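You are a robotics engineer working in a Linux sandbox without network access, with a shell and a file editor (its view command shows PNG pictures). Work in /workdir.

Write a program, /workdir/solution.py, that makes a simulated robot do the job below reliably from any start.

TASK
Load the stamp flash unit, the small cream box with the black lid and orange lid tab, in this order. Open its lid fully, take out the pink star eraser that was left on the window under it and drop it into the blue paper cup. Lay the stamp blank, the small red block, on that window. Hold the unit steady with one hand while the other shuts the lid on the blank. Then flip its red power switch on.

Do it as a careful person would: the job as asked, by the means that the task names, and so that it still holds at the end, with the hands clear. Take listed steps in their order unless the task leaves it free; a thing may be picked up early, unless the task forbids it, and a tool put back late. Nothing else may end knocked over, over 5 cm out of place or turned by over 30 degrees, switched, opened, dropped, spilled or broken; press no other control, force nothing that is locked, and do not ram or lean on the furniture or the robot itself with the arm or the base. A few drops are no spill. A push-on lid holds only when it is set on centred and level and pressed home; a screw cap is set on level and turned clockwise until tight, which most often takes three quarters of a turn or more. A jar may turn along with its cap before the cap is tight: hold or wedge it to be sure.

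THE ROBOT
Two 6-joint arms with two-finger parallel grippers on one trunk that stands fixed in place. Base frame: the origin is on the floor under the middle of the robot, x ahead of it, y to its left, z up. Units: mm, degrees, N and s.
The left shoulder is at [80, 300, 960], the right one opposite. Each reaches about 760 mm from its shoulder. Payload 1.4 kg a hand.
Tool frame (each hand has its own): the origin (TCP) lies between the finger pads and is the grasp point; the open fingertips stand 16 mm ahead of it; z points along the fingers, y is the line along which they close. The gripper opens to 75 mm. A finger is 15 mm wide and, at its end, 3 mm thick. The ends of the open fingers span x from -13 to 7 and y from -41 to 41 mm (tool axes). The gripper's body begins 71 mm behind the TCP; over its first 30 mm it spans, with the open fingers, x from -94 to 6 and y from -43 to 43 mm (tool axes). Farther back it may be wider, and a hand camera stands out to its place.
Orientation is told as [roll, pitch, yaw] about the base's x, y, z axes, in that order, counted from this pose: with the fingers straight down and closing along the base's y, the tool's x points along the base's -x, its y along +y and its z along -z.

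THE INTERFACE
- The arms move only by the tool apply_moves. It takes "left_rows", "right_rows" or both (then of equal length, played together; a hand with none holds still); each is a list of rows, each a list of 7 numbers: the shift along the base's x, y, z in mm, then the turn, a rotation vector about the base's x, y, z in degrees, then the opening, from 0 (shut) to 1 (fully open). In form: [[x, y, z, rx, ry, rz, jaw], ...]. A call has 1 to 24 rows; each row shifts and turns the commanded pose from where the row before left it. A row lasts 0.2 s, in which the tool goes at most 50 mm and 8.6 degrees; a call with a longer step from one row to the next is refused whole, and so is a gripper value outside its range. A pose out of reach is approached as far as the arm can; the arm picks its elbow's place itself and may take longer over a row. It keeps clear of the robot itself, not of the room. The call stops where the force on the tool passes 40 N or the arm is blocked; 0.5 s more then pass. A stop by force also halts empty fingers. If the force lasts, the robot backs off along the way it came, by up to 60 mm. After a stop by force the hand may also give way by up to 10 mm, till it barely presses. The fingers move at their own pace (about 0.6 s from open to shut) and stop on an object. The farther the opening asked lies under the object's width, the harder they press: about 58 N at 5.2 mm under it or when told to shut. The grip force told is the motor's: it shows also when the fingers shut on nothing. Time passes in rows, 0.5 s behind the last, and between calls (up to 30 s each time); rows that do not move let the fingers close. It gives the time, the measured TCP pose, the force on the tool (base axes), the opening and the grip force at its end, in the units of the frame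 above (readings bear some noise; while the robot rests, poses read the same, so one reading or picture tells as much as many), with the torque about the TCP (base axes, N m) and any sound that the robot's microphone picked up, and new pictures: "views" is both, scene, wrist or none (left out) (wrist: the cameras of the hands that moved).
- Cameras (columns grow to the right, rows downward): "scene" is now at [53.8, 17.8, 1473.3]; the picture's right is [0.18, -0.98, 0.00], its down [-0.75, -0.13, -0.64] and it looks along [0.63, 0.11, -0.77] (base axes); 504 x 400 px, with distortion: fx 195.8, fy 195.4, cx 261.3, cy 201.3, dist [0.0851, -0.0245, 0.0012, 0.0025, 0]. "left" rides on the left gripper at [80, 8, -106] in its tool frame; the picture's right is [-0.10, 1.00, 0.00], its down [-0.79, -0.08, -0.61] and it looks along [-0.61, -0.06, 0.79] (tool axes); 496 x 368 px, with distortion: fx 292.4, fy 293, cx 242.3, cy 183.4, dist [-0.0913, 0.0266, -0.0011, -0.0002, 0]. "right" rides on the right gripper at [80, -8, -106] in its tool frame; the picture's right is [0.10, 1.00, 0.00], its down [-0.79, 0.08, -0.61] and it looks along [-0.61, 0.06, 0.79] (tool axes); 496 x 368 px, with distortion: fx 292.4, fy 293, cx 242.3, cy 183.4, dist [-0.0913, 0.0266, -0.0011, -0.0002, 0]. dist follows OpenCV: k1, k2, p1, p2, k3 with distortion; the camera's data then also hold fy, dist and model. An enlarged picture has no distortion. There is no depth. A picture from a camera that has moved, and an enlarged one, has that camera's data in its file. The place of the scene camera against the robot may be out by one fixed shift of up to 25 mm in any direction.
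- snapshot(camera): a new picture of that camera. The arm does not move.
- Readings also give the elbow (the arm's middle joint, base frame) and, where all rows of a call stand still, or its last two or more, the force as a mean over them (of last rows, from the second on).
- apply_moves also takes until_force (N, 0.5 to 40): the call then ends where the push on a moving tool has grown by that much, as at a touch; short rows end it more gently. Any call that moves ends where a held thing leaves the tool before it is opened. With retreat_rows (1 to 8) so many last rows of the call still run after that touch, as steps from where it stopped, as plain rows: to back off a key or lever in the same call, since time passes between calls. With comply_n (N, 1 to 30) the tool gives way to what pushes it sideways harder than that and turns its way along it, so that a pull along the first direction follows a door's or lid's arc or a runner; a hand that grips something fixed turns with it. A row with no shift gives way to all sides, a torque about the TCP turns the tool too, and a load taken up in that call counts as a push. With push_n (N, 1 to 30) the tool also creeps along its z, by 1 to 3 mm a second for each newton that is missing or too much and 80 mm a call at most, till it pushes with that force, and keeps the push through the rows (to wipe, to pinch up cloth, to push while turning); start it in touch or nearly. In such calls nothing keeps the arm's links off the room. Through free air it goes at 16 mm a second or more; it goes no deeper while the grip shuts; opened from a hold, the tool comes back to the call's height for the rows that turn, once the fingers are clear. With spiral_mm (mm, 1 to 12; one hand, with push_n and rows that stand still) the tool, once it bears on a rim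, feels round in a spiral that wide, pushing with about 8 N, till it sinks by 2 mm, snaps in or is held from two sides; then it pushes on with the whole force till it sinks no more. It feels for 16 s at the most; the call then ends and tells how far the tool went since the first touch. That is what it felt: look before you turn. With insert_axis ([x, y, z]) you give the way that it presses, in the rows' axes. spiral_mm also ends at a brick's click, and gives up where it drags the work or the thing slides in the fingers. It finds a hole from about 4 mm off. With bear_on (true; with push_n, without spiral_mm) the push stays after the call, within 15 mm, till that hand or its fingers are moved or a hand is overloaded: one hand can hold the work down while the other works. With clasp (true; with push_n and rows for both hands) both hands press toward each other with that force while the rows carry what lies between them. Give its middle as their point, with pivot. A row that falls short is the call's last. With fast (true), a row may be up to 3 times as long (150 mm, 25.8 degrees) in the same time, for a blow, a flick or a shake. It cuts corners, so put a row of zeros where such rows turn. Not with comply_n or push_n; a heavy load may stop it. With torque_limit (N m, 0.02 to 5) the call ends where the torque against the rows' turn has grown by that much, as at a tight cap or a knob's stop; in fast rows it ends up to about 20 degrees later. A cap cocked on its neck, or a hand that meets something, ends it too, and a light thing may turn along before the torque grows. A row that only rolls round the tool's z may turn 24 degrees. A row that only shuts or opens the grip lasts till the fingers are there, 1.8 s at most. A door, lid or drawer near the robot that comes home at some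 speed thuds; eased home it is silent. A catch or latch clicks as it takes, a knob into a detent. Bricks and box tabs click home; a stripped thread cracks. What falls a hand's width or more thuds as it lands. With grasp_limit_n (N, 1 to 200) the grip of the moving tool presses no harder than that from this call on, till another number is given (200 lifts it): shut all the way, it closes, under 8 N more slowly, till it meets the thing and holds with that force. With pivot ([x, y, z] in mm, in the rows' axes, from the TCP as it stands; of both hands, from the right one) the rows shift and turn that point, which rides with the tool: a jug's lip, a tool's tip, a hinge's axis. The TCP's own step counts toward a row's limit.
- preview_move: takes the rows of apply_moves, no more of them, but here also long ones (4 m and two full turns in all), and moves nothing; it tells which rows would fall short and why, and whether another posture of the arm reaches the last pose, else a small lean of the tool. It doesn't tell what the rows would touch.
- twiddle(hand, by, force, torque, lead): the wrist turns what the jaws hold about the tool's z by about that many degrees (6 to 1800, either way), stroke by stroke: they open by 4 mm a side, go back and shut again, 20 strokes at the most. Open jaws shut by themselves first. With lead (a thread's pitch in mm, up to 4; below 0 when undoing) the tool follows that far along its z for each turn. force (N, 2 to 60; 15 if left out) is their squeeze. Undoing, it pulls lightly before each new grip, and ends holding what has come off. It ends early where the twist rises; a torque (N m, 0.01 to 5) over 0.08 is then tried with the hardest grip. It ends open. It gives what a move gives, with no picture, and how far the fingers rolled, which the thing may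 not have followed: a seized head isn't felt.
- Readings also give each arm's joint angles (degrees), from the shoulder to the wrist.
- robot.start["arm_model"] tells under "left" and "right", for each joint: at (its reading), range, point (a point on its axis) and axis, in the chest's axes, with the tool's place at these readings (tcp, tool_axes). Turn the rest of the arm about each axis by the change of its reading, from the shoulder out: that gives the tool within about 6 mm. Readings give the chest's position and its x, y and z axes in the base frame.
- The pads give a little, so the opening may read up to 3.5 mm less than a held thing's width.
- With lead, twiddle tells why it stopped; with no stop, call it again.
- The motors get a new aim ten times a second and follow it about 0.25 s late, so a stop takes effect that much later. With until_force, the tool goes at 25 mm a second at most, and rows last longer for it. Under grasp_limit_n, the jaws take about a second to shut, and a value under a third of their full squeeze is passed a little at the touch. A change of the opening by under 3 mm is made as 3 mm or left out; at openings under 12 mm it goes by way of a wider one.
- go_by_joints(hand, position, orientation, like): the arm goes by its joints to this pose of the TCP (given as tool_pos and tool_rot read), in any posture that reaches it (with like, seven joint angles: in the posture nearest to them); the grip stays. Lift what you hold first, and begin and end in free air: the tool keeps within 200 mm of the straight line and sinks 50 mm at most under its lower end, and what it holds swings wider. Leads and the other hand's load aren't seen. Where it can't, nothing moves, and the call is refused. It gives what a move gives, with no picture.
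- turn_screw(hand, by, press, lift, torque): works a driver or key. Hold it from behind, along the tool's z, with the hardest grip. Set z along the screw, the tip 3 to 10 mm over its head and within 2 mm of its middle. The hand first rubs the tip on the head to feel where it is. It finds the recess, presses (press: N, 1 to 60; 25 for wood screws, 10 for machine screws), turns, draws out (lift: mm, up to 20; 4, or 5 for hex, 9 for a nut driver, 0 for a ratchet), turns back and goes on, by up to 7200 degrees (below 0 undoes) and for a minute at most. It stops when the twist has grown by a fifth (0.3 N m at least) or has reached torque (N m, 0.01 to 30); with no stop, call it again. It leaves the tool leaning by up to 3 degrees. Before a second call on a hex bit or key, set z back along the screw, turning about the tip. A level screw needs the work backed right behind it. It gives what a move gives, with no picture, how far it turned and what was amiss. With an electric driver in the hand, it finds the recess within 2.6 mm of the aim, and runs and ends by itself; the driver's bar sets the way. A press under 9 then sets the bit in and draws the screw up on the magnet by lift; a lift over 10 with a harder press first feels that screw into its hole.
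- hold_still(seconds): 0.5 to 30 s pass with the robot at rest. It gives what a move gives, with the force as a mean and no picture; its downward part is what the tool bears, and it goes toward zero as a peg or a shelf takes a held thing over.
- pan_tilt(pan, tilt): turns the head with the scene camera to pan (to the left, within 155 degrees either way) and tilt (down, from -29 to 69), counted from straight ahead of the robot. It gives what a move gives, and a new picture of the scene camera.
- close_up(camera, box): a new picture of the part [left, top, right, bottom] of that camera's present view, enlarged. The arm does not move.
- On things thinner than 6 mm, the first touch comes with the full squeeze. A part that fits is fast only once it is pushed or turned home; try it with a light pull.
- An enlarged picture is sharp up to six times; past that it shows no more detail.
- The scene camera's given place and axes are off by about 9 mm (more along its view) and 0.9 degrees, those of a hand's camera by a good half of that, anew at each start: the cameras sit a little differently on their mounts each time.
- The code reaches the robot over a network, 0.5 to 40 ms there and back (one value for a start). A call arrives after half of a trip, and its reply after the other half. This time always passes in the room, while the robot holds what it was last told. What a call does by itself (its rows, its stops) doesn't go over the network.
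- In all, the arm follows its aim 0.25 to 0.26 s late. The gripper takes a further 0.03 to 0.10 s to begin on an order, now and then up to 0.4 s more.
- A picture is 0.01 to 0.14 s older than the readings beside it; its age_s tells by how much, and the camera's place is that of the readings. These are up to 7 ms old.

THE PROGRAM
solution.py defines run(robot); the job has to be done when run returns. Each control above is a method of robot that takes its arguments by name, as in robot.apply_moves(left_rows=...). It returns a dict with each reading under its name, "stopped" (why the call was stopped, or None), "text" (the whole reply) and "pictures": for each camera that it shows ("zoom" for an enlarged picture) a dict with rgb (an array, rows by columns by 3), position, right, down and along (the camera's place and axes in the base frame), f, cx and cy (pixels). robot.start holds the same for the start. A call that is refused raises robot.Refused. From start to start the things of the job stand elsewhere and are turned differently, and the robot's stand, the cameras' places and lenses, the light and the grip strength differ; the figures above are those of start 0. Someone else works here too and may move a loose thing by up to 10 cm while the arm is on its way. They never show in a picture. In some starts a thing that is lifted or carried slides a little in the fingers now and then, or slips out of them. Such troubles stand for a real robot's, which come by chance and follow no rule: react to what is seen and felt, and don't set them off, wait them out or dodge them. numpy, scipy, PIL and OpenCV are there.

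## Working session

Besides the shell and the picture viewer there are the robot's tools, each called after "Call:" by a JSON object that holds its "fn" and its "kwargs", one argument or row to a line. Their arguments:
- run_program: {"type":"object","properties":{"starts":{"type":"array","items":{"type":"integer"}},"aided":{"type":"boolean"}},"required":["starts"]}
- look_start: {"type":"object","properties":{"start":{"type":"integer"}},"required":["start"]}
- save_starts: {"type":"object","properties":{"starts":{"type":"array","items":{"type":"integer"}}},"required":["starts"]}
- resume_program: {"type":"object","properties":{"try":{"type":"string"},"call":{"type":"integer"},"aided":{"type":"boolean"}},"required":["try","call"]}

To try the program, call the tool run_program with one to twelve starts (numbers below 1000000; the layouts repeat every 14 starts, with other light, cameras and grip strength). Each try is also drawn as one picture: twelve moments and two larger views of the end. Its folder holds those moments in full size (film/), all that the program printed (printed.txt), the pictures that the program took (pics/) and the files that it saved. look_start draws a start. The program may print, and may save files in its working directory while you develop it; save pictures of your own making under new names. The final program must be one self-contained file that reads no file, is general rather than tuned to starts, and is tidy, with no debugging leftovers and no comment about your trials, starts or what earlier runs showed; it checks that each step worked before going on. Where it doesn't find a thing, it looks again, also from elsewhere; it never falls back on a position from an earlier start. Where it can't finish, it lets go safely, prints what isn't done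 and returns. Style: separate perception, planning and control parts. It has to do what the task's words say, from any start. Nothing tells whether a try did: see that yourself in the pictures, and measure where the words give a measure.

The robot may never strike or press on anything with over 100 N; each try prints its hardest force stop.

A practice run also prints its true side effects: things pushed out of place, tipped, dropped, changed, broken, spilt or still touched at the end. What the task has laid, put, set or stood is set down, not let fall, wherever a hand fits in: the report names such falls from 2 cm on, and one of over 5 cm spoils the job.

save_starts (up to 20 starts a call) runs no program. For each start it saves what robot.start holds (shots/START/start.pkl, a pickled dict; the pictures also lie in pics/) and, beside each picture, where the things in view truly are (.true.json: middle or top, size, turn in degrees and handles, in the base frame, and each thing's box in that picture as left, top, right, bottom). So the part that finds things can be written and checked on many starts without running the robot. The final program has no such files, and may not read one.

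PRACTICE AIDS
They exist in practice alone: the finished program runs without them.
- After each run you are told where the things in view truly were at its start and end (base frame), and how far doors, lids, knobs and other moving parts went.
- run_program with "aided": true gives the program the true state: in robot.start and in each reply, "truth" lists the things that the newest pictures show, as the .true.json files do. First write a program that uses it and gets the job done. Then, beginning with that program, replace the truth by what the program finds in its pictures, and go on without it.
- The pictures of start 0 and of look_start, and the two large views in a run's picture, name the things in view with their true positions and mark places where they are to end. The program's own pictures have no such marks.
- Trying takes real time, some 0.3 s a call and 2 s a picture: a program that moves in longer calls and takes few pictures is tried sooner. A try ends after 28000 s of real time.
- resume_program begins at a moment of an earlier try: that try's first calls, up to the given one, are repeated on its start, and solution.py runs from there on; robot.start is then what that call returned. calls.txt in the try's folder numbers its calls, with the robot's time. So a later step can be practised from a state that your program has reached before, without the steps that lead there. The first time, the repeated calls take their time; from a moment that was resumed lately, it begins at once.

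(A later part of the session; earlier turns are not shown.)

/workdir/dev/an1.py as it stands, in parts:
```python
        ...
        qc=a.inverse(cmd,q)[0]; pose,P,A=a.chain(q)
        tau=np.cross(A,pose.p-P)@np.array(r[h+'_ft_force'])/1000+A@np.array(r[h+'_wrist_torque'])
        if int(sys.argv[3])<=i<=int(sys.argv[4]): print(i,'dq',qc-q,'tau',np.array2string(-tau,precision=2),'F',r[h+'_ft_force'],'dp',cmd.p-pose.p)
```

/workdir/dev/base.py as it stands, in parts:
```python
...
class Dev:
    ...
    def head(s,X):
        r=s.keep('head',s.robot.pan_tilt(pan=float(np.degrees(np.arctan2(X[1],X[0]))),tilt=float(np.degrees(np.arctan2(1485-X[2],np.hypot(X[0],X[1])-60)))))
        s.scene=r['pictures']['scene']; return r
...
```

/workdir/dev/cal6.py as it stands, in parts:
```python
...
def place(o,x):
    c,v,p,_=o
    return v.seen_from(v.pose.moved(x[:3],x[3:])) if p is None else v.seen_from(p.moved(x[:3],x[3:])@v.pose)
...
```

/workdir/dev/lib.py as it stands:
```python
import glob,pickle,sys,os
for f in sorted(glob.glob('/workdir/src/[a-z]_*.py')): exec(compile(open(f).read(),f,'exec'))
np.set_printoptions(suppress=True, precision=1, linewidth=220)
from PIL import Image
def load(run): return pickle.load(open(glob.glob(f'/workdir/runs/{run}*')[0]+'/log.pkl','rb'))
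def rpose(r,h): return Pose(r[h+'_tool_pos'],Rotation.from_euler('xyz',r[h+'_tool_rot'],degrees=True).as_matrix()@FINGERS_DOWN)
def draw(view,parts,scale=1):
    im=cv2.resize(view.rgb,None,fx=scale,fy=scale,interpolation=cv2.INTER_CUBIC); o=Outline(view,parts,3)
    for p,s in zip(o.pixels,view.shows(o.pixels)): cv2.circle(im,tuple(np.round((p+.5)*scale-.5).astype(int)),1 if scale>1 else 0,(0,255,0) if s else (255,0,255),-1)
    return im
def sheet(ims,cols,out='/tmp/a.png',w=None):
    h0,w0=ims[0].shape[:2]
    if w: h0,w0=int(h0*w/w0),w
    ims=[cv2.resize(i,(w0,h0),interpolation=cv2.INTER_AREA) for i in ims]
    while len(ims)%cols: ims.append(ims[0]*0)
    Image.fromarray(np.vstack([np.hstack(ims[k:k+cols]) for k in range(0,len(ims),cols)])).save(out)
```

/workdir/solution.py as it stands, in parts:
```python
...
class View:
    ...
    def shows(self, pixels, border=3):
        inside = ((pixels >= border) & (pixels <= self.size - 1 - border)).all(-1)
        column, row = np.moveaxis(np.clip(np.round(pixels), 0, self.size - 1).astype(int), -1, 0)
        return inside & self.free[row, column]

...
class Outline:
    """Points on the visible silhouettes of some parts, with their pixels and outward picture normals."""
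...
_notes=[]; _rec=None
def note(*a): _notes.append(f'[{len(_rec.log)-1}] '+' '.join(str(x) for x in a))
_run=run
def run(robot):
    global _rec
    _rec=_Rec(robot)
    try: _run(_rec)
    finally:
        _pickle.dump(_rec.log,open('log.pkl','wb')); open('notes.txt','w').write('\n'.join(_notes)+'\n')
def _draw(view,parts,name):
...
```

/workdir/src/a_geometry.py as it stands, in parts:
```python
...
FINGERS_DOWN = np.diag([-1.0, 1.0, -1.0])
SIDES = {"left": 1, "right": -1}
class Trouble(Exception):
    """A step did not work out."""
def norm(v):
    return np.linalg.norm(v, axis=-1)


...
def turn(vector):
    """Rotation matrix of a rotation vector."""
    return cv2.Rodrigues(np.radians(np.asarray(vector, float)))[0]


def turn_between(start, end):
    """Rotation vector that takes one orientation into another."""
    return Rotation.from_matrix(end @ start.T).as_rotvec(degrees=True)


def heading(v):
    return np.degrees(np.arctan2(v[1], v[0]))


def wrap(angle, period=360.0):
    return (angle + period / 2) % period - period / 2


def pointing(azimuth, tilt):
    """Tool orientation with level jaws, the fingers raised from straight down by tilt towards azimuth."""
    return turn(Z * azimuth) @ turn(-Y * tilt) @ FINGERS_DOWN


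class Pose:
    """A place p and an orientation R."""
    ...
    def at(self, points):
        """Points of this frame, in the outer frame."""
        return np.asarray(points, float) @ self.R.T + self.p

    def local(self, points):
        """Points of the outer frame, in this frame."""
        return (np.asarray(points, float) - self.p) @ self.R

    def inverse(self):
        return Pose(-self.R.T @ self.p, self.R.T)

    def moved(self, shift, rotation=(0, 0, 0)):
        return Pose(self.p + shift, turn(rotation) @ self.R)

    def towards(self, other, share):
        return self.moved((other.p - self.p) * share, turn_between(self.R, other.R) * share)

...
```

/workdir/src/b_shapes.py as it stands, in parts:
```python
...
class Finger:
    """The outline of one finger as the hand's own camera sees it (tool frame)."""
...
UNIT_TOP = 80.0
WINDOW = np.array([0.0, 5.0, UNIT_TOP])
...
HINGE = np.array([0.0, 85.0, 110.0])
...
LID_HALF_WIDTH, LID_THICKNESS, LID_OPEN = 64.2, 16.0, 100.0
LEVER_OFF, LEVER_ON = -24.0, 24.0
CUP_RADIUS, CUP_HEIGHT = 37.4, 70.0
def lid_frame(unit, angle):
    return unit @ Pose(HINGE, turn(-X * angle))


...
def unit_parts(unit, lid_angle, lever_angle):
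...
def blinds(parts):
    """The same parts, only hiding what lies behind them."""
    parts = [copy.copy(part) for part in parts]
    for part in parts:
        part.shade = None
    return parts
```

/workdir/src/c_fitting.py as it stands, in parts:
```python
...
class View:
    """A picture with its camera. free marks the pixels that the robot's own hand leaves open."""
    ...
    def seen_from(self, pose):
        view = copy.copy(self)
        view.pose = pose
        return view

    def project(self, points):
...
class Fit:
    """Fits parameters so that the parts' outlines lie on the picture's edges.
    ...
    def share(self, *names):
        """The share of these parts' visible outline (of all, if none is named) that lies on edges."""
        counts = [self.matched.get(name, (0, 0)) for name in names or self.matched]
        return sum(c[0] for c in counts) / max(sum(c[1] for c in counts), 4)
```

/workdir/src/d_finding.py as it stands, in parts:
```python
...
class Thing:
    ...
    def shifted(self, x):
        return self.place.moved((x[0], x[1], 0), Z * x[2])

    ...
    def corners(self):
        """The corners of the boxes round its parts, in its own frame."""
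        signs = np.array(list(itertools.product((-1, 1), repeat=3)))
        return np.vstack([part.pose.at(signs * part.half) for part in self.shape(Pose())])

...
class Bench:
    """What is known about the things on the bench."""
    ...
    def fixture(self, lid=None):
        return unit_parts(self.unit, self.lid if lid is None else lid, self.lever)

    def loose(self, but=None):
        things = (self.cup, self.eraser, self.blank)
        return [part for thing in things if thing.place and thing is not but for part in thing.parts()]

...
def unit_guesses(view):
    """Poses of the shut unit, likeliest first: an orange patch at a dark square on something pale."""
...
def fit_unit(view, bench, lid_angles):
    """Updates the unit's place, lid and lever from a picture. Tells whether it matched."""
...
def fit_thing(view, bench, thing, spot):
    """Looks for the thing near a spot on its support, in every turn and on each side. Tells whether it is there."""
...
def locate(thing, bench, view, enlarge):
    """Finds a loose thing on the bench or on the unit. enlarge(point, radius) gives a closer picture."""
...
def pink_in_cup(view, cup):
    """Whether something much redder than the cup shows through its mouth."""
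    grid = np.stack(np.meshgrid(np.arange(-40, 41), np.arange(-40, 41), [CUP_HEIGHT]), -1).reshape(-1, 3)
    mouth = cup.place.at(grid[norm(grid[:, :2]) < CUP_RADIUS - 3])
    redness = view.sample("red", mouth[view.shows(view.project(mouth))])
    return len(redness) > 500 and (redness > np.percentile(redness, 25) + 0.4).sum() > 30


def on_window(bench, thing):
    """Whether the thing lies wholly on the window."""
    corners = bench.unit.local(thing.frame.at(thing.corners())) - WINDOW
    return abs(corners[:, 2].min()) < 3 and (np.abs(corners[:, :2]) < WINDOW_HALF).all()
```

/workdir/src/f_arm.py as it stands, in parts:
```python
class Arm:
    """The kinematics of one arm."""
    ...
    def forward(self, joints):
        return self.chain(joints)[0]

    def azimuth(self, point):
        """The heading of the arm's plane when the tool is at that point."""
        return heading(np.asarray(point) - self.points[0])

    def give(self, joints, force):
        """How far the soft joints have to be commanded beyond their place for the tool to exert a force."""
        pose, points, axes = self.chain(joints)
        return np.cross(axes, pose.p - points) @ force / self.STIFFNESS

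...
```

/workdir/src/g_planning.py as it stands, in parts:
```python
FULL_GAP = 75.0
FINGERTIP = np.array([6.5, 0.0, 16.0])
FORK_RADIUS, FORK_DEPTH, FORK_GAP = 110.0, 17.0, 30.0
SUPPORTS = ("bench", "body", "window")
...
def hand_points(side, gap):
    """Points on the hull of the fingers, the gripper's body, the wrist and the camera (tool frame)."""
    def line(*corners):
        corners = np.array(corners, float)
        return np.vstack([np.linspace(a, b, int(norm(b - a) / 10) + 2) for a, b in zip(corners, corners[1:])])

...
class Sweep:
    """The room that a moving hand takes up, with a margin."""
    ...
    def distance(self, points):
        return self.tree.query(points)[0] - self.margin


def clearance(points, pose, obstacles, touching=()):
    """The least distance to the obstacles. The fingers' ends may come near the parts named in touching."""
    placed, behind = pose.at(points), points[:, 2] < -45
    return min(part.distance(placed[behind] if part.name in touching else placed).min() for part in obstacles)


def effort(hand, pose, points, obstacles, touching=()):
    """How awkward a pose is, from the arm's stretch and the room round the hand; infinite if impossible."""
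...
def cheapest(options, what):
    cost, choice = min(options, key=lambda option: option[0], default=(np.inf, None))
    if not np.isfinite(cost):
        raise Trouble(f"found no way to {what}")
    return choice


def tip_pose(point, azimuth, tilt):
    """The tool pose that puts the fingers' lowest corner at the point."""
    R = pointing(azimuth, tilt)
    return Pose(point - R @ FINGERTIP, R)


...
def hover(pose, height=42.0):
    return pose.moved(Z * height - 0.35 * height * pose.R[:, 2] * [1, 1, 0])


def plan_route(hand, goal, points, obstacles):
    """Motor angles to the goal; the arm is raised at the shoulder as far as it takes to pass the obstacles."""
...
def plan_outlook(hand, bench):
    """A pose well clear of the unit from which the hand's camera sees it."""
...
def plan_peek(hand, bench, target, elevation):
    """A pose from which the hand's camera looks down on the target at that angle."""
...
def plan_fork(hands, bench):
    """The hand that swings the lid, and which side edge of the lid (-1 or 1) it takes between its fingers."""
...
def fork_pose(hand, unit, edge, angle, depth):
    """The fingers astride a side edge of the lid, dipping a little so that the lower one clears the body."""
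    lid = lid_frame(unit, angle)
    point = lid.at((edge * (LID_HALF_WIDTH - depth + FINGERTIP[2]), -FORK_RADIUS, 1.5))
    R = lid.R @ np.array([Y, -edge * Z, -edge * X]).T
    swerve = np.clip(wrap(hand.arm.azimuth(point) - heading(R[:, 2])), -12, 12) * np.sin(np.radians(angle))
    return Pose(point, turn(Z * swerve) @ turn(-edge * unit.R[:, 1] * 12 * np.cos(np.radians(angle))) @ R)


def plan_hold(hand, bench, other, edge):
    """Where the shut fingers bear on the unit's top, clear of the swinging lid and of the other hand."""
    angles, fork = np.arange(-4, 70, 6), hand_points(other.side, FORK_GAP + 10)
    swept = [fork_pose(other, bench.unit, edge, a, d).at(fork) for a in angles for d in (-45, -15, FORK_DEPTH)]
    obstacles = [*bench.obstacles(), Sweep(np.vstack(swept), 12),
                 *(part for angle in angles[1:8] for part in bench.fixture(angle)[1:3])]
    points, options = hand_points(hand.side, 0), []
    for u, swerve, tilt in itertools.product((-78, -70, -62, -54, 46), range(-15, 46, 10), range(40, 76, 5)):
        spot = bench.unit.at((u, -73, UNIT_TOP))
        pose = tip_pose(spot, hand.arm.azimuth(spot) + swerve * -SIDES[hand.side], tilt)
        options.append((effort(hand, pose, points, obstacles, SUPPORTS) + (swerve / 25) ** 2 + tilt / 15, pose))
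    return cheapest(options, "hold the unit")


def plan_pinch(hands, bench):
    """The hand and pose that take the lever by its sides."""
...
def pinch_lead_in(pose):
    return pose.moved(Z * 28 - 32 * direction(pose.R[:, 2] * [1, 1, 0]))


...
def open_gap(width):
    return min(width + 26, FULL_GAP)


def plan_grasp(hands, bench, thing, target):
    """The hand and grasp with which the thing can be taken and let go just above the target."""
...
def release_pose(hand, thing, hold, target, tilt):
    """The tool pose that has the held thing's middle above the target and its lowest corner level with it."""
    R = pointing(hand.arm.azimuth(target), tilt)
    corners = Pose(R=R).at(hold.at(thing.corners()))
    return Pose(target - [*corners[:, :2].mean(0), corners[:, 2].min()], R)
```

```bash
cd /workdir; cat > src/h_control.py <<'EOF'


# ======================================================================================================
# Control: the head and the hands
# ======================================================================================================


class Rig:
    """The link to the robot. It keeps the newest readings."""

    def __init__(self, robot):
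        self.robot, self.state = robot, robot.start

    def call(self, control, **arguments):
        try:
            reply = getattr(self.robot, control)(**arguments)
        except self.robot.Refused as refusal:
            raise Trouble(f"{control} was refused: {refusal}") from refusal
        if "left_tool_pos" in reply:
            self.state = reply
        return reply


class Head:
    """The scene camera. error (a shift and a turn) corrects the pose that is given for it."""

    AIMS = ((0.0, 45.0), (25.0, 38.0), (-25.0, 38.0), (0.0, 60.0))

    def __init__(self, rig):
        self.rig, self.error, self.aim, self.wide = rig, np.zeros(6), None, None

    def corrected(self, view):
        return view.seen_from(view.pose.moved(self.error[:3], self.error[3:]))

    def turn_to(self, aim):
        self.aim, self.wide = aim, View(self.rig.call("pan_tilt", pan=aim[0], tilt=aim[1])["pictures"]["scene"])

    def look(self):
        return self.corrected(View(self.rig.call("snapshot", camera="scene")["pictures"]["scene"]))

    def enlarge(self, point, radius):
        wide = self.corrected(self.wide)
        half = np.clip(radius * wide.focal[0] / wide.pose.local(point)[2], 20, 180) * np.array([1, 0.8])
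        middle = np.clip(wide.project(point), half, wide.size - half - 1)
        box = [int(edge) for edge in (*(middle - half), *(middle + half))]
        return self.corrected(View(self.rig.call("close_up", camera="scene", box=box)["pictures"]["zoom"]))

    def find_unit(self):
        """The shut unit's pose, or None. As the unit stands level on the bench, it also levels the camera."""
        for guess in unit_guesses(self.look()):
            view = self.enlarge(guess.at(Z * 60), 230)
            fit = Fit(lambda x: (view.seen_from(view.pose.moved(Z * x[0], (x[1], x[2], 0))),
                                 unit_parts(guess.moved(x[3:6], Z * x[6]), 0, LEVER_OFF)), [16, 1, 1, 30, 30, 5, 8], 80, 3.0)
            if fit.share() > 0.65:
                self.error = self.error + [0, 0, *fit.x[:3], 0]
                return guess.moved(fit.x[3:6], Z * fit.x[6])
        return None

    def align(self, bench):
        """Corrects the camera's pose by the unit, after the head has turned."""
        view = self.enlarge(bench.unit.at(Z * 100), 270)
        fit = Fit(lambda x: (view.seen_from(view.pose.moved(x[:3], x[3:])), bench.fixture()), [8, 8, 8, 0.7, 0.7, 0.7], 50, 3.0)
        if fit.share() > 0.65:
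            self.error = self.error + fit.x


class Hand:
    """One arm, moved in true poses. bias (six joint offsets and a shift) tells these from the readings."""

    BIAS_SPREAD = np.array([1.0, 1.0, 1.5, 2.5, 2.5, 3.0, 16, 16, 10])
    BIAS_DRIFT = np.array([0.2, 0.15, 0.2, 0.3, 0.3, 0.4, 0.7, 0.7, 0.7])

    def __init__(self, rig, side):
        self.rig, self.side, self.arm = rig, side, Arm(rig.state, side)
        self.bias, self.covariance, self.last_fix = np.zeros(9), np.diag(self.BIAS_SPREAD ** 2), self.reading.p
        self.aim, self.opening, self.parked = self.joints, FULL_GAP, False
        self.mount = self.reading.inverse() @ View(rig.state["pictures"][side]).pose
        self.load, self.hold = None, None

    def read(self, name):
        return np.array(self.rig.state[f"{self.side}_{name}"], float)

    @property
    def reading(self):
        turned = Rotation.from_euler("xyz", self.read("tool_rot"), degrees=True).as_matrix()
        return Pose(self.read("tool_pos"), turned @ FINGERS_DOWN)

    @property
    def joints(self):
        return self.read("joint angles")[Arm.JOINTS]

    @property
    def gap(self):
        return float(self.read("finger_gap"))

    @property
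    def pose(self):
        return self.pose_with(self.bias)

    def pose_with(self, bias):
        reading, joints = self.reading, self.joints
        plain, true = self.arm.forward(joints), self.arm.forward(joints + bias[:6])
        return Pose(reading.p + true.p - plain.p + bias[6:], true.R @ plain.R.T @ reading.R)

    def pose_at(self, joints):
        return self.arm.forward(joints + self.bias[:6]).moved(self.bias[6:])

    def joints_for(self, goal, seed=None, margin=0.0):
        """The motor angles that bring the tool to the goal, or None."""
        seed = self.arm.seed(goal) if seed is None else seed + self.bias[:6]
        joints, miss = self.arm.inverse(goal.moved(-self.bias[6:]), seed)
        joints = joints - self.bias[:6]
        inside = (joints > self.arm.limits[:, 0] + margin).all() and (joints < self.arm.limits[:, 1] - margin).all()
        return joints if miss < 1 and inside and joints[2] > 17 + margin else None

    def reach(self, goal):
        joints = self.joints_for(goal, self.aim)
        if joints is None:
            raise Trouble(f"the {self.side} hand cannot reach {np.round(goal.p)}")
        return joints

    def hull(self):
        """Points on the hand and on what it holds (tool frame)."""
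        points = hand_points(self.side, max(self.gap, self.opening))
        return np.vstack([points, self.hold.at(self.load.corners())]) if self.load else points

    # ---- moving

    def play(self, rows, **options):
        """Runs rows of shifts and turns; tells why they were cut short, if they were."""
        jaw, self.parked = float(np.clip(self.opening / FULL_GAP, 0, 1)), False
        rows = [[*map(float, row), jaw] for row in rows]
        for first in range(0, len(rows), 24):
            reply = self.rig.call("apply_moves", **{f"{self.side}_rows": rows[first:first + 24]}, **options)
            stop = reply["stopped"] or next((key for key in reply if key.startswith(f"{self.side} hand")), None)
            if self.load and self.gap < 6:
                name, self.load.place, self.load, self.aim = self.load.name, None, None, self.joints if stop else self.aim
                raise Trouble(f"the {name} slipped out of the fingers")
            if stop:
                self.aim = self.joints
                return stop
        return None

    def run(self, route, pace):
        """Runs through a list of motor angles, easing in and out, at up to pace mm a row, and comes to rest."""
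        route = np.array([self.aim, *route])
        fine = np.vstack([np.linspace(a, b, 6, endpoint=False) for a, b in zip(route, route[1:])] + [route[-1:]])
        poses = [self.arm.forward(joints) for joints in fine]
        way = np.cumsum([0] + [max(norm(b.p - a.p) / pace, norm(turn_between(a.R, b.R)) / min(6.5, pace / 2.5), 1e-6)
                               for a, b in zip(poses, poses[1:])])
        steps = np.arange(int(np.ceil(way[-1])) + 1)
        speeds = np.minimum(np.minimum(steps, steps[::-1]) + 0.5, 1)
        marks = np.r_[0, np.cumsum(speeds)] / speeds.sum() * way[-1]
        poses = [self.arm.forward(np.array([np.interp(mark, way, angles) for angles in fine.T])) for mark in marks]
        self.aim = route[-1]
        return self.play([np.r_[b.p - a.p, turn_between(a.R, b.R)] for a, b in zip(poses, poses[1:])] + [np.zeros(6)] * 2)

    def expect_no(self, stop):
        if stop:
            raise Trouble(f"the {self.side} hand was stopped: {stop}")

    def travel(self, goal, obstacles):
        self.expect_no(self.run(plan_route(self, goal, self.hull(), obstacles), 22.0 if self.load else 32.0))

    def slide(self, goal, pace=9.0):
        """Moves on a straight line."""
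        start = self.pose_at(self.aim)
        pieces = int(norm(goal.p - start.p) / 25) + 1
        return self.run([self.reach(start.towards(goal, (k + 1) / pieces)) for k in range(pieces)], pace)

    def settle(self, goal, tolerance=1.5):
        """Slides to the goal and takes out what friction and sag leave of the way (in free air)."""
        if norm(self.pose_at(self.aim).p - goal.p) > 0.5:
            self.slide(goal)
        for _ in range(5):
            shift, rotation = goal.p - self.pose.p, turn_between(self.pose.R, goal.R)
            if norm(shift) < tolerance or norm(shift) > 40:
                break
            self.play([np.r_[shift, rotation * min(0.7, 4 / max(norm(rotation), 1e-6))] * 0.4] * 2 + [np.zeros(6)])
        if norm(goal.p - self.pose.p) > tolerance + 6:
            raise Trouble(f"the {self.side} hand did not get to its place")

    def push(self, pose, force, pace=12.0):
        """Commands the pose, and as much beyond it as makes the soft arm exert the force there."""
        joints = self.reach(pose)
        joints = np.clip(joints + self.arm.give(joints, force), *(self.arm.limits + [1, -1]).T)
        joints[2] = max(joints[2], 18)
        return self.run([joints], pace)

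    def set_gap(self, gap, **options):
        self.opening = gap
        self.play([np.zeros(6)], **options)
        self.play([np.zeros(6)])

    def grip(self, force):
        self.set_gap(0, grasp_limit_n=force)

    def let_go(self, gap):
        self.load = None
        self.set_gap(gap)

    # ---- seeing

    def look(self):
        """A picture of the hand's camera, posed in the tool frame, with the fingers masked."""
        view = View(self.rig.call("snapshot", camera=self.side)["pictures"][self.side]).seen_from(self.mount)
        mask = np.zeros(view.free.shape, np.uint8)
        body = [(6.5, -62, -60), (6.5, 62, -60), (6.5, 62, -120), (6.5, -62, -120)]
        for shape in [body] + [Finger(side, self.gap).place(Finger.SHADOW) for side in (-1, 1)]:
            cv2.fillPoly(mask, [np.round(view.project(shape)).astype(np.int32)], 1)
        view.free = cv2.dilate(mask, np.ones((9, 9), np.uint8)) == 0
        return view

    def in_room(self, view):
        return view.seen_from(self.pose @ self.mount)

    def calibrate_mount(self):
        """Finds how the camera sits on the hand from the outline of the open fingers."""
        view = View(self.rig.call("snapshot", camera=self.side)["pictures"][self.side])
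        fingers = [Finger(side, self.gap) for side in (-1, 1)]
        fit = Fit(lambda x: (view.seen_from(self.mount.moved(x[:3], x[3:])), fingers), [5, 4, 5, 0.35, 0.35, 0.35], 30, 2.0)
        if fit.share() > 0.7:
            self.mount = self.mount.moved(fit.x[:3], fit.x[3:])
        return fit.share() > 0.7

    def doubt_bias(self):
        self.covariance = np.diag(self.BIAS_SPREAD ** 2)

    def fix(self, view, parts, spread, accept):
        """Fits the bias and the parameters of parts(x) to the picture. Gives the latter, or None if not accepted."""
        def model(x):
            pose = self.pose_with(self.bias + x[:9])
            held = blinds(self.load.shape(pose @ self.hold)) if self.load else []
            return view.seen_from(pose @ self.mount), parts(x[9:]) + held

        drift = self.BIAS_DRIFT * (1 + norm(self.reading.p - self.last_fix) / 100)
        root = np.diag(np.r_[np.zeros(9), spread])
        root[:9, :9] = np.linalg.cholesky(self.covariance + np.diag(drift ** 2))
        fit = Fit(model, root, 60, 4.0)
        if not accept(fit):
            return None
        self.bias, self.covariance, self.last_fix = self.bias + fit.x[:9], fit.covariance[:9, :9], self.reading.p
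        return fit.x[9:]

    def see_hold(self, view):
        """Notes how far the held thing has slid or turned between the pads."""
        fit = Fit(lambda x: (view, self.load.shape(self.hold.moved(x[:3], Y * x[3]))), [6, 1.5, 6, 9], 40, 2.0)
        if fit.share() > 0.6:
            self.hold = self.hold.moved(fit.x[:3], Y * fit.x[3])
EOF
cat > src/i_job.py <<'EOF'


# ======================================================================================================
# Control: the steps of the job
# ======================================================================================================

ATTEMPTS = 5
GRIP_FORCE, PINCH_FORCE, HOLD_FORCE = 30.0, 14.0, 12.0
LEAD_FORCE = 0.28  # N for each degree by which the command runs ahead of the lid


class Job:
    """Each step begins by looking at how things stand, so that it can be tried again after a mishap."""

    def __init__(self, robot):
        self.rig, self.bench, self.attempt = Rig(robot), Bench(), 0
        self.head, self.hands = Head(self.rig), [Hand(self.rig, side) for side in SIDES]

    # ---- getting about

    def travel(self, hand, goal):
        hand.travel(goal, self.bench.obstacles(but=hand.load) if self.bench.unit else [])

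    def park(self, hand):
        if not hand.parked:
            side = SIDES[hand.side]
            self.travel(hand, Pose((360, side * 400, 1080), pointing(side * 18, 45)))
            hand.set_gap(FULL_GAP)
            hand.parked = True

    def clear_hands(self):
        """Puts back what a hand still holds, draws the hands away from what they touch, and parks them."""
        for hand in self.hands:
            if hand.load:
                self.set_down(hand, hand.load.place.p, tilt_of(hand.pose))
            if self.bench.unit and clearance(hand.hull(), hand.pose, self.bench.obstacles()) < 8:
                hand.slide(hand.pose)
                hand.let_go(min(hand.gap + 8, FULL_GAP))
                hand.slide(hand.pose.moved(-55 * hand.pose.R[:, 2]))
            self.park(hand)

    # ---- looking

    def look_round(self, search):
        """Tries the search with the head as it is, then turned other ways."""
        for aim in sorted(Head.AIMS, key=lambda other: other != self.head.aim):
            if aim != self.head.aim:
                self.head.turn_to(aim)
                if self.bench.unit:
                    self.head.align(self.bench)
            if search():
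                return True
        return False

    def check_unit(self):
        """Parks the hands and sees where the unit stands, and how its lid and switch are."""
        bench, before = self.bench, self.bench.unit
        self.clear_hands()
        angles = (bench.lid, 0, LID_OPEN, *range(12, 90, 15))
        if not self.look_round(lambda: fit_unit(self.head.enlarge(before.at(Z * 110), 280), bench, angles)):
            raise Trouble("lost sight of the unit")
        if norm(bench.unit.p - before.p) > 5:
            for hand in self.hands:
                hand.doubt_bias()

    def seen(self, thing):
        return locate(thing, self.bench, self.head.look(), self.head.enlarge)

    def seen_by(self, hand, thing):
        view = hand.in_room(hand.look())
        return locate(thing, self.bench, view, lambda point, radius: view)

    def find(self, thing):
        """Looks for a loose thing with the head, then with each hand's camera from above the bench."""
        if self.look_round(lambda: self.seen(thing)):
            return
        for hand in self.hands:
            self.orient(hand)
            beside = self.bench.unit.p + [-70, SIDES[hand.side] * 170, 0]
            self.travel(hand, plan_peek(hand, self.bench, beside, 60))
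            found = self.seen_by(hand, thing)
            self.park(hand)
            if found:
                return
        raise Trouble(f"the {thing.name} was not found")

    def sight(self, hand, thing=None):
        """Lets the hand find its true pose, the lid's angle and the thing's place from its own camera."""
        bench, view = self.bench, hand.look()
        if hand.load:
            hand.see_hold(view)
        others = [part for part in bench.loose(but=thing) if not hand.load or hand.load.name not in part.name]

        def parts(x):
            return bench.fixture(bench.lid + x[0]) + blinds(others) + (thing.parts(x[1:]) if thing else [])

        x = hand.fix(view, parts, [1.5, 4, 4, 4], lambda fit: (thing.share(fit) if thing else fit.share()) > 0.55)
        if x is not None:
            bench.lid = bench.lid + x[0]
            if thing:
                thing.place = thing.shifted(x[1:])
        return x is not None

    def orient(self, hand):
        """Shows the hand the unit from a safe distance."""
        self.travel(hand, plan_outlook(hand, self.bench))
        if not self.sight(hand):
            hand.doubt_bias()
            if not self.sight(hand):
                raise Trouble(f"the {hand.side} hand does not see the unit where it was")

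    # ---- loose things

    def take(self, thing, target):
        """Picks the thing up in a grasp that can bring it to the target."""
        hand = plan_grasp(self.hands, self.bench, thing, target).hand
        self.orient(hand)
        grasp = plan_grasp([hand], self.bench, thing, target)
        approach = thing.place.inverse() @ grasp.pose
        self.travel(hand, hover(grasp.pose, 60))
        for height in (60, 28):
            hand.settle(hover(thing.place @ approach, height), 4)
            if not self.sight(hand, thing):
                raise Trouble(f"the {thing.name} is no longer where it was")
        hand.opening = open_gap(grasp.width)
        hand.settle((thing.place @ approach).moved(Z * 3), 2)
        hand.settle(thing.place @ approach)
        hand.grip(GRIP_FORCE)
        if not 0.4 * grasp.width < hand.gap < grasp.width + 6:
            raise Trouble(f"the fingers did not close on the {thing.name}")
        hand.load, hand.hold = thing, hand.pose.inverse() @ thing.frame
        hand.hold.p[1] -= hand.hold.at(thing.corners())[:, 1].mean()
        hand.expect_no(hand.slide(hover(hand.pose_at(hand.aim), 22)))
        return grasp

    def set_down(self, hand, target, tilt):
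        """Lowers the held thing onto the target until it touches, and lets go."""
        thing = hand.load
        self.travel(hand, hover(release_pose(hand, thing, hand.hold, target, tilt), 28))
        self.sight(hand)
        pose = release_pose(hand, thing, hand.hold, target, tilt)
        hand.settle(pose.moved(Z * 6), 2)
        hand.slide(pose.moved(Z * -5), 4)
        frame = pose @ hand.hold @ thing.rest.inverse()
        hand.let_go(open_gap(hand.gap))
        thing.place = Pose(target, turn(Z * frame.yaw))
        hand.slide(hover(pose, 45))

    def drop_in_cup(self, hand, tilt):
        """Lets the held thing go just above the cup's rim, once the hand's camera has seen the cup under it."""
        cup, thing = self.bench.cup, hand.load
        for _ in range(4):
            pose = drop_pose(hand, self.bench, thing, hand.hold, tilt)
            self.travel(hand, pose)
            hand.settle(pose, 3)
            if self.sight(hand, cup):
                if norm((hand.pose @ hand.hold).at(thing.corners()).mean(0)[:2] - cup.place.p[:2]) < 7:
                    hand.let_go(open_gap(hand.gap))
                    thing.place = None
                    hand.slide(hand.pose_at(hand.aim).moved(Z * 30))
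                    return
            elif not (self.seen_by(hand, cup) or self.seen(cup)):
                break
        raise Trouble("the cup is no longer where it was")

    def eraser_is_in_cup(self):
        cup = self.bench.cup
        self.find(cup)
        if pink_in_cup(self.head.enlarge(cup.place.at(Z * 50), 110), cup):
            return True
        hand = min(self.hands, key=lambda other: norm(other.arm.points[0] - cup.place.p))
        self.travel(hand, plan_peek(hand, self.bench, cup.place.at(Z * 30), 70))
        view, seen_cup = hand.in_room(hand.look()), copy.copy(cup)
        fit_thing(view, self.bench, seen_cup, cup.place.p)
        self.park(hand)
        return pink_in_cup(view, seen_cup)

    # ---- the lid

    def fork_lid(self, hand, edge):
        """Slips the fingers astride the lid's side edge."""
        bench = self.bench
        hand.opening = FORK_GAP if bench.lid < 15 else FORK_GAP + 14
        self.travel(hand, fork_pose(hand, bench.unit, edge, bench.lid, -40))
        if not self.sight(hand) and bench.lid < 15:
            raise Trouble("the lid is no longer where it was")
        hand.settle(fork_pose(hand, bench.unit, edge, bench.lid, -12))
        hand.settle(fork_pose(hand, bench.unit, edge, bench.lid, FORK_DEPTH), 3)
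        hand.set_gap(FORK_GAP)

    def swing_lid(self, hand, edge, goal, press, watch=lambda: None):
        """Turns the lid to its end and presses it there. The command leads as far as the lid's resistance needs."""
        unit, way = self.bench.unit, 1 if goal else -1
        command, angle, lag = self.bench.lid, self.bench.lid, 0.0
        while way * (command - angle) < 30 / LEAD_FORCE:
            if way * (goal - angle) > 6:
                lag = max(way * (command - angle), 0)
            elif way * (command - goal) >= lag + press / LEAD_FORCE:
                break
            command += way * 7
            on_arc = np.clip(np.clip(command, angle - 18, angle + 18), -3, LID_OPEN + 4)
            force = lid_frame(unit, angle).R[:, 2] * (command - on_arc) * LEAD_FORCE
            hand.push(fork_pose(hand, unit, edge, on_arc, FORK_DEPTH), force, 8.0)
            angle = fork_angle(unit, hand.pose)
            watch()
        self.bench.lid = float(np.clip(angle - 2 * way, 0, LID_OPEN))

    def unfork_lid(self, hand, edge):
        bench = self.bench
        hand.slide(fork_pose(hand, bench.unit, edge, bench.lid, FORK_DEPTH), 12)
        hand.set_gap(FORK_GAP + (4 if bench.lid < 15 else 16))
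        hand.settle(fork_pose(hand, bench.unit, edge, bench.lid, FORK_DEPTH), 3)
        hand.slide(fork_pose(hand, bench.unit, edge, bench.lid, -40))

    # ---- the steps

    def survey(self):
        for hand in self.hands:
            if hand.pose.p[2] < USUAL_BENCH_HEIGHT + 80:
                hand.slide(hand.pose.moved(Z * 85), 30)
            self.park(hand)
            hand.calibrate_mount()

        def unit_found():
            self.bench.unit = self.head.find_unit()
            return self.bench.unit is not None

        if not self.look_round(unit_found):
            raise Trouble("the unit was not found")
        self.find(self.bench.cup)
        self.find(self.bench.blank)

    def open_lid(self):
        self.check_unit()
        if self.bench.lid < LID_OPEN - 2.5:
            hand, edge = plan_fork(self.hands, self.bench)
            self.orient(hand)
            self.fork_lid(hand, edge)
            self.swing_lid(hand, edge, LID_OPEN, 2 + 2 * self.attempt)
            self.unfork_lid(hand, edge)
            self.check_unit()
        if self.bench.lid < LID_OPEN - 2.5:
            raise Trouble(f"the lid is open by {self.bench.lid:.0f} degrees only")

    def bin_eraser(self):
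        bench = self.bench
        self.open_lid()
        if self.attempt and not self.seen(bench.eraser) and self.eraser_is_in_cup():
            return
        self.find(bench.cup)
        self.find(bench.eraser)
        mouth = bench.cup.place.at(Z * (CUP_HEIGHT + 20))
        if not can_carry(self.hands, bench, bench.eraser, mouth):
            stopover = bench.unit.at((-15, -55, UNIT_TOP))
            grasp = self.take(bench.eraser, stopover)
            self.set_down(grasp.hand, stopover, grasp.release_tilt)
            self.clear_hands()
            self.find(bench.eraser)
        grasp = self.take(bench.eraser, mouth)
        self.drop_in_cup(grasp.hand, grasp.release_tilt)
        self.clear_hands()
        if not self.eraser_is_in_cup():
            raise Trouble("the eraser is not seen in the cup")

    def lay_blank(self):
        bench, blank = self.bench, self.bench.blank
        self.open_lid()
        self.find(blank)
        if not on_window(bench, blank):
            grasp = self.take(blank, bench.unit.at(WINDOW))
            self.set_down(grasp.hand, bench.unit.at(WINDOW), grasp.release_tilt)
            self.clear_hands()
            self.find(blank)
        if not on_window(bench, blank) or blank.rest is not blank.rests[0]:
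            raise Trouble("the blank does not lie flat on the window")

    def shut_lid(self):
        bench = self.bench
        self.check_unit()
        hand, edge = plan_fork(self.hands, bench)
        helper, = (other for other in self.hands if other is not hand)
        self.orient(hand)
        self.fork_lid(hand, edge)
        self.orient(helper)
        rest = plan_hold(helper, bench, hand, edge)
        self.travel(helper, hover(rest, 35))
        self.sight(helper)
        helper.grip(PINCH_FORCE)
        helper.settle(rest.moved(Z * 5), 2)
        helper.push(rest, -Z * HOLD_FORCE)
        self.swing_lid(hand, edge, 0, 8 + 5 * self.attempt)
        self.unfork_lid(hand, edge)
        helper.slide(hover(rest, 45), 12)
        self.check_unit()
        if bench.lid > 1.5:
            raise Trouble(f"the lid stands open by {bench.lid:.0f} degrees")

    def switch_on(self):
        bench = self.bench
        self.check_unit()
        if bench.lever == LEVER_OFF:
            self.seen(bench.cup)
            hand = plan_pinch(self.hands, bench)[0]
            self.orient(hand)
            pose = plan_pinch([hand], bench)[1]
            self.travel(hand, pinch_lead_in(pose))
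            if not self.sight(hand):
                raise Trouble("the switch is no longer where it was")
            hand.opening = 36
            hand.settle(pose)
            hand.grip(PINCH_FORCE + 10 * self.attempt)
            if hand.gap < 6:
                raise Trouble("the fingers missed the switch")
            low, raised = hand.pose.p[2], pose.moved(Z * 16)
            for force in np.arange(0, 31, 1.5):
                hand.push(raised, Z * force)
                if hand.pose.p[2] > low + 13 + 2 * self.attempt:
                    break
            hand.slide(raised, 14)
            hand.let_go(36)
            hand.slide(pinch_lead_in(raised))
            self.check_unit()
        if bench.lever == LEVER_OFF:
            raise Trouble("the switch is still off")

    def carry_out(self, step):
        for self.attempt in range(ATTEMPTS):
            try:
                return step()
            except Trouble as trouble:
                print(f"{step.__name__}: {trouble}")
                if self.attempt == ATTEMPTS - 1:
                    raise


def run(robot):
    job = Job(robot)
    steps = [("find the things", job.survey), ("open the lid", job.open_lid),
             ("drop the eraser into the cup", job.bin_eraser), ("lay the blank on the window", job.lay_blank),
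             ("shut the lid", job.shut_lid), ("switch the unit on", job.switch_on)]
    for index, (_, step) in enumerate(steps):
        try:
            job.carry_out(step)
        except Trouble:
            print("Not done: " + "; ".join(name for name, _ in steps[index:]))
            job.clear_hands()
            return
    print("Done: the eraser is in the cup, the blank lies under the shut lid, and the unit is on.")
EOF
cat >> src/g_planning.py <<'EOF'


def drop_pose(hand, bench, thing, hold, tilt):
    """The lowest tool pose above the cup's rim that leaves the hand room, tilted about as wished."""
    points, obstacles, options = hand_points(hand.side, 60), bench.obstacles(but=thing), []
    for height, change in itertools.product(range(10, 51, 8), range(-10, 31, 5)):
        pose = release_pose(hand, thing, hold, bench.cup.place.at(Z * (CUP_HEIGHT + height)), tilt + change)
        options.append((effort(hand, pose, points, obstacles) + height / 2 + (change / 9) ** 2, pose))
    return cheapest(options, "reach the cup")


def can_carry(hands, bench, thing, target):
    try:
        return bool(plan_grasp(hands, bench, thing, target))
    except Trouble:
        return False
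EOF
python3 - <<'EOF'
s=open('/workdir/src/g_planning.py').read()
s=s.replace('''def plan_hold(''','''def fork_angle(unit, pose):
    """The angle round the hinge at which the fingers' ends stand."""
    _, back, up = unit.local(pose.at(Z * 8)) - HINGE
    return np.degrees(np.arctan2(up, -back) - 1.5 / FORK_RADIUS)


def plan_hold(''')
s=s.replace('''    point = lid.at((edge * (LID_HALF_WIDTH - depth + FINGERTIP[2]), -FORK_RADIUS, 1.5))
''','''    point = lid.at((edge * (LID_HALF_WIDTH - depth + 8), -FORK_RADIUS, 1.5))
''')
s=s.replace('''    return Pose(point, turn(Z * swerve) @ turn(-edge * unit.R[:, 1] * 12 * np.cos(np.radians(angle))) @ R)''','''    R = turn(Z * swerve) @ turn(-edge * unit.R[:, 1] * 12 * np.cos(np.radians(angle))) @ R
    return Pose(point - R[:, 2] * 8, R)''')
s=s.replace('''    return min(part.distance(placed[behind] if part.name in touching else placed).min() for part in obstacles)''','''    return min((part.distance(placed[behind] if part.name in touching else placed).min() for part in obstacles),
               default=1000.0)''')
s=s.replace('''def tip_pose(''','''def tilt_of(pose):
    return np.degrees(np.arccos(-pose.R[2, 2]))


def tip_pose(''')
open('/workdir/src/g_planning.py','w').write(s)
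EOF
cd dev; cat > t2.py <<'EOF'
from lib import *
import time
LAY={0:(670,100,503,-138,491,156,-154),1:(670,-100,570,-331,581,103,90),2:(620,-50,476,-292,477,172,-12),3:(720,50,603,-145,631,254,91),4:(720,50,567,-211,595,232,-72),5:(620,-100,473,-353,479,183,119),6:(670,-100,510,-348,534,76,-30),7:(670,-50,564,-260,598,137,-36),8:(720,50,587,-159,540,217,-143),9:(620,50,502,-200,435,272,107),10:(620,-50,468,-240,444,141,136),11:(670,-50,542,-242,579,131,-49),12:(670,-100,475,-279,573,177,-47),13:(620,50,510,-179,492,313,101)}
class R0: pass
def setup(s):
    r=R0(); r.start=pickle.load(open(f'/workdir/shots/{s}/start.pkl','rb')); job=Job(r); b=job.bench; l=LAY[s]
    b.unit=Pose((l[0],l[1],880),turn(Z*-45)); b.cup.place=Pose((l[2],l[3],880)); b.blank.place=Pose((l[4],l[5],880),turn(Z*l[6])); b.eraser.place=Pose((l[0]+1.6,l[1]+2.2,960),turn(Z*36))
    return job,b
def d(h,p,b,gap=60,but=None,t=SUPPORTS): return f'{h.side[0]} t{tilt_of(p):.0f} sw{wrap(heading(p.R[:,2])-h.arm.azimuth(p.p)):.0f} j3={h.joints_for(p)[2]:.0f} c{clearance(hand_points(h.side,gap),p,b.obstacles(but),t):.0f}'
def tr(f):
    try: return f()
    except Trouble as e: return str(e)
def one(s):
    job,b=setup(s); H=job.hands; t0=time.time(); out=[]
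    h,edge=plan_fork(H,b); out.append(f'fork {h.side[0]}{edge} j3 {[round(h.joints_for(fork_pose(h,b.unit,edge,a,17))[2]) for a in (0,104)]}'); b.lid=100
    def g(th,tg):
        G=plan_grasp(H,b,th,tg); return f'{th.name} {d(G.hand,G.pose,b,open_gap(G.width),th)} w{G.width:.0f} rel{G.release_tilt}'
    out.append(tr(lambda:g(b.eraser,b.cup.place.at(Z*90)))); b.eraser.place=None; out.append(tr(lambda:g(b.blank,b.unit.at(WINDOW))))
    b.blank.place=Pose(b.unit.at(WINDOW))
    def hold():
        p=plan_hold(H[1],b,h,edge); sw=np.vstack([fork_pose(h,b.unit,edge,a,dd).at(hand_points('left',34)) for a in range(-4,70,6) for dd in (-45,17)])
        return f'hold u{b.unit.local(p.at(FINGERTIP))[0]:.0f} {d(H[1],p,b,0)} hh{Sweep(sw,0).distance(p.at(hand_points("right",0))).min():.0f}'
    out.append(tr(hold)); b.lid=0
    def pinch():
        hh,p=plan_pinch(H,b); return f'pinch t{tilt_of(p):.0f} off{wrap(heading(p.R[:,2])-45):.0f} {hh.side[0]}'
    out.append(tr(pinch)); out.append(tr(lambda:'peek t%.0f'%tilt_of(plan_peek(H[1],b,b.cup.place.at(Z*30),70))))
    return f'{s} '+' | '.join(out)+f' {time.time()-t0:.0f}s'
if __name__=='__main__':
    from multiprocessing import Pool
    print(*Pool(os.cpu_count()).map(one,range(14)),sep='\n')
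EOF
nproc; OMP_NUM_THREADS=1 python3 t2.py
```

```text
2
0 fork l-1 j3 [114, 73] | eraser l t55 sw-0 j3=53 c24 w34 rel55 | blank l t45 sw45 j3=102 c22 w31 rel55 | hold u-54 r t75 sw15 j3=86 c18 hh27 | pinch t50 off0 r | peek t50 3s
1 fork l-1 j3 [88, 60] | eraser r t55 sw-0 j3=52 c30 w34 rel55 | blank l t45 sw21 j3=82 c22 w52 rel75 | hold u46 r t70 sw5 j3=98 c13 hh72 | pinch t50 off0 r | peek t50 2s
2 fork l-1 j3 [111, 86] | eraser r t50 sw-6 j3=55 c37 w34 rel50 | blank l t45 sw5 j3=120 c22 w31 rel60 | hold u46 r t65 sw-5 j3=102 c13 hh66 | pinch t50 off0 r | peek t50 2s
3 fork l-1 j3 [96, 47] | eraser l t70 sw3 j3=48 c9 w34 rel70 | blank l t45 sw6 j3=79 c22 w52 rel70 | hold u-54 r t75 sw15 j3=81 c18 hh26 | pinch t50 off0 r | peek t50 3s
4 fork l-1 j3 [96, 47] | eraser l t70 sw3 j3=48 c9 w34 rel75 | blank l t45 sw25 j3=86 c22 w52 rel70 | hold u-54 r t75 sw15 j3=81 c18 hh26 | pinch t50 off0 r | peek t50 3s
5 fork l-1 j3 [101, 80] | eraser r t45 sw-2 j3=53 c45 w34 rel45 | blank l t45 sw-46 j3=107 c22 w31 rel65 | hold u46 r t70 sw5 j3=112 c13 hh74 | pinch t50 off0 r | peek t50 2s
6 fork l-1 j3 [88, 60] | eraser r t55 sw-0 j3=52 c30 w34 rel55 | blank r t45 sw22 j3=60 c22 w52 rel55 | hold u46 r t70 sw5 j3=98 c13 hh72 | pinch t50 off0 r | peek t50 2s
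7 fork l-1 j3 [98, 67] | eraser r t60 sw-4 j3=54 c23 w34 rel60 | blank l t45 sw-19 j3=80 c22 w31 rel70 | hold u46 r t65 sw-5 j3=87 c13 hh65 | pinch t50 off0 r | peek t50 3s
8 fork l-1 j3 [96, 47] | eraser l t70 sw3 j3=48 c9 w34 rel70 | blank l t45 sw47 j3=91 c22 w31 rel70 | hold u-54 r t75 sw15 j3=81 c18 hh26 | pinch t50 off0 r | peek t50 3s
9 fork l-1 j3 [123, 91] | eraser l t55 sw6 j3=68 c24 w34 rel60 | blank l t45 sw21 j3=131 c22 w52 rel50 | hold u46 r t45 sw15 j3=48 c12 hh76 | pinch t50 off0 r | peek t50 2s
10 fork l-1 j3 [110, 86] | eraser r t50 sw-6 j3=55 c37 w34 rel50 | blank r t45 sw-3 j3=74 c22 w52 rel50 | hold u46 r t65 sw-5 j3=102 c13 hh66 | pinch t50 off0 r | peek t50 2s
11 fork l-1 j3 [98, 67] | eraser r t60 sw-4 j3=54 c23 w34 rel60 | blank l t45 sw-31 j3=81 c22 w31 rel70 | hold u46 r t65 sw-5 j3=87 c13 hh65 | pinch t50 off0 r | peek t50 3s
12 fork l-1 j3 [88, 60] | eraser r t55 sw-0 j3=52 c30 w34 rel55 | blank l t45 sw-34 j3=86 c22 w31 rel75 | hold u46 r t60 sw-5 j3=84 c12 hh59 | pinch t50 off-6 r | peek t50 2s
13 fork l-1 j3 [123, 91] | eraser l t55 sw6 j3=67 c24 w34 rel60 | blank l t45 sw9 j3=121 c22 w52 rel50 | hold u46 r t45 sw15 j3=48 c12 hh76 | pinch t50 off0 r | peek t50 2s
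```

```bash
cd /workdir; ls -la src; sed -i 's/(-78, -70, -62, -54, 46)/(-70, -62, -54, -48)/' src/g_planning.py; cd dev; OMP_NUM_THREADS=1 python3 t2.py | awk -F'|' '{print substr($1,1,3), $4}'
```

```text
total 88
drwxr-xr-x 2 agent agent  4096 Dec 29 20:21 .
drwxr-xr-x 8 agent agent  4096 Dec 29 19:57 ..
-rw-r--r-- 1 agent agent  2619 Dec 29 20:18 a_geometry.py
-rw-r--r-- 1 agent agent  9113 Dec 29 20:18 b_shapes.py
-rw-r--r-- 1 agent agent 10420 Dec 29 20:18 c_fitting.py
-rw-r--r-- 1 agent agent  7129 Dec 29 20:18 d_finding.py
-rw-r--r-- 1 agent agent  2519 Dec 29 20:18 f_arm.py
-rw-r--r-- 1 agent agent 11150 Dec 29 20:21 g_planning.py
-rw-r--r-- 1 agent agent 11718 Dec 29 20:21 h_control.py
-rw-r--r-- 1 agent agent 14959 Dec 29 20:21 i_job.py
0 f  hold u-48 r t60 sw15 j3=62 c21 hh28 
1 f  hold u-48 r t70 sw26 j3=105 c19 hh28 
2 f  hold u-48 r t60 sw25 j3=101 c21 hh28 
3 f  hold u-48 r t70 sw15 j3=73 c19 hh29 
4 f  hold u-48 r t70 sw15 j3=73 c19 hh29 
5 f  hold u-48 r t60 sw26 j3=106 c21 hh27 
6 f  hold u-48 r t70 sw26 j3=105 c19 hh28 
7 f  hold u-48 r t60 sw25 j3=87 c21 hh27 
8 f  hold u-48 r t70 sw15 j3=73 c19 hh29 
9 f  hold u-48 r t60 sw15 j3=89 c21 hh28 
10   hold u-48 r t75 sw15 j3=121 c18 hh26 
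11   hold u-48 r t60 sw25 j3=87 c21 hh27 
12   hold u-48 r t50 sw46 j3=60 c16 hh23 
13   hold u-48 r t60 sw15 j3=89 c21 hh28 
```

```bash
cd /workdir/dev; cat > rec.py <<'EOF'


# ---- development recorder (not part of the final program)
import pickle as _pickle, traceback as _tb
np.set_printoptions(suppress=True, precision=1, linewidth=220)
class _Rec:
    def __init__(s, robot):
        s._r=robot; s.start=robot.start; s.Refused=robot.Refused; s.log=[('start',{},robot.start)]; s.T={}; s._t(robot.start)
    def _t(s,r):
        for t in r.get('truth',[]): s.T[t['name']]=t
    def __getattr__(s,n):
        f=getattr(s._r,n)
        def g(**k):
            r=f(**k); s.log.append((n,k,r)); s._t(r)
            odd={a:b for a,b in r.items() if (a=='stopped' and b) or 'hand' in a or 'sound' in a or 'hear' in a or 'micro' in a}
            if odd: note('   !',str(odd)[:200])
            return r
        return g
_notes=[]; _rec=None; _job=None
def note(*a): _notes.append(f'[{len(_rec.log)-1}] '+' '.join(f'{x:.2f}' if isinstance(x,(float,np.floating)) else str(x) for x in a))
def _draw(view,parts,name):
    im=view.rgb.copy(); o=Outline(view,parts,3)
    for p,s in zip(o.pixels,view.shows(o.pixels)): cv2.circle(im,tuple(np.round(p).astype(int)),0,(0,255,0) if s else (255,0,255),-1)
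    cv2.imwrite(f'd{len(_rec.log)-1:03d}_{name}.png',im[...,::-1])
def _wrap(owner,name,after=None,before=None):
    f=owner[name] if isinstance(owner,dict) else getattr(owner,name)
    def g(*a,**k):
        pre=before(*a,**k) if before else None
        r=f(*a,**k)
        if after: after(r,pre,*a,**k)
        return r
    g.__name__=name
    owner.__setitem__(name,g) if isinstance(owner,dict) else setattr(owner,name,g)
_U=lambda p:_job.bench.unit.local(p) if _job.bench.unit else p
_V=lambda p:p@_job.bench.unit.R if _job.bench.unit else p
def _init(r,pre,job,robot):
    global _job; _job=job
_wrap(Job,'__init__',_init)
for _n in 'survey open_lid bin_eraser lay_blank shut_lid switch_on take set_down drop_in_cup eraser_is_in_cup fork_lid swing_lid unfork_lid'.split():
    _wrap(Job,_n,None,lambda job,*a,_n=_n,**k:note('==',_n,job.attempt,'t',job.rig.state['time']))
_fits=[]
_wrap(Fit,'__init__',lambda r,pre,f,*a,**k:_fits.append(f) or _fits.__delitem__(slice(0,-3)))
def _sh(f): return f'share {f.share():.2f} '+' '.join(f'{k[:3]}{a}/{b}' for k,(a,b) in f.matched.items())
def _fix(r,pre,h,view,parts,*a):
    f=_fits[-1]; note('  fix',h.side,'OK' if r is not None else 'FAIL',_U(h.pose.p),'d',_V(h.pose.p-pre.p),turn_between(pre.R,h.pose.R),'x',f.x[9:],_sh(f))
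    v,p=f.model(np.linalg.lstsq(f.root,f.x,rcond=None)[0]); _draw(v,p+(h.load.shape(h.pose@h.hold) if h.load else []),'fix')
_wrap(Hand,'fix',_fix,lambda h,*a:h.pose)
_wrap(Hand,'calibrate_mount',lambda r,pre,h:note('  mount',h.side,_fits[-1].x,_fits[-1].share()))
_wrap(Hand,'see_hold',lambda r,pre,h,v:note('  hold',_fits[-1].x,_sh(_fits[-1])))
_wrap(Hand,'settle',lambda r,pre,h,g,*a:note('  settle',h.side,_U(g.p),'err',_V(h.pose.p-g.p),turn_between(g.R,h.pose.R),'n',len(_rec.log)-pre),lambda *a:len(_rec.log))
_wrap(Hand,'push',lambda r,pre,h,g,F,*a:note('  push',h.side,'F',_V(F),'lag',_V(h.pose.p-g.p),'rot',_V(turn_between(g.R,h.pose.R)),'ft',_V(h.read('ft_force')),'ang %.1f'%fork_angle(_job.bench.unit,h.pose),'gap',h.gap))
_wrap(Hand,'set_gap',lambda r,pre,h,g,**k:note('  gap',h.side,float(g),h.gap,float(h.read('grasp_force'))))
_wrap(Head,'find_unit',lambda r,pre,h:note('  unit',r and (r.p,round(r.yaw,1)),h.error,_sh(_fits[-1])))
def _fu(r,pre,view,b,*a): note('  fit_unit',r,b.unit.p,b.unit.yaw,'lid',float(b.lid),b.lever,_sh(_fits[-1])); _draw(view,b.fixture(),'unit')
_wrap(globals(),'fit_unit',_fu)
def _ft(r,pre,view,b,t,spot):
    note('  thing',t.name,r,*((t.place.p,'u',_U(t.place.p),round(t.place.yaw),t.rests.index(t.rest)) if r else (spot,)))
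    _draw(view,t.parts() if r else [],t.name) if r else None
_wrap(globals(),'fit_thing',_ft)
_wrap(globals(),'pink_in_cup',lambda r,pre,*a:note('  pink',r))
_wrap(globals(),'plan_grasp',lambda r,pre,*a:note('  grasp',r.hand.side,'tilt',tilt_of(r.pose),'w',r.width,'rel',r.release_tilt))
_run=run
def run(robot):
    global _rec
    _rec=_Rec(robot)
    import builtins
    globals()['print']=lambda *a:(note('PRINT',*a),builtins.print(*a))
    try: _run(_rec)
    except Exception: note(_tb.format_exc()); raise
    finally:
        _pickle.dump(_rec.log,open('log.pkl','wb')); open('notes.txt','w').write('\n'.join(_notes)+'\n')
EOF
cat > build.sh <<'EOF'
#!/bin/bash
cd /workdir
if [ "$1" = final ]; then cat src/[a-z]_*.py > solution.py; else cat src/[a-z]_*.py dev/rec.py > solution.py; fi
python3 -c "import ast;ast.parse(open('/workdir/solution.py').read())" && wc -l solution.py
EOF
chmod +x build.sh; ./build.sh
```

```text
1563 solution.py
```

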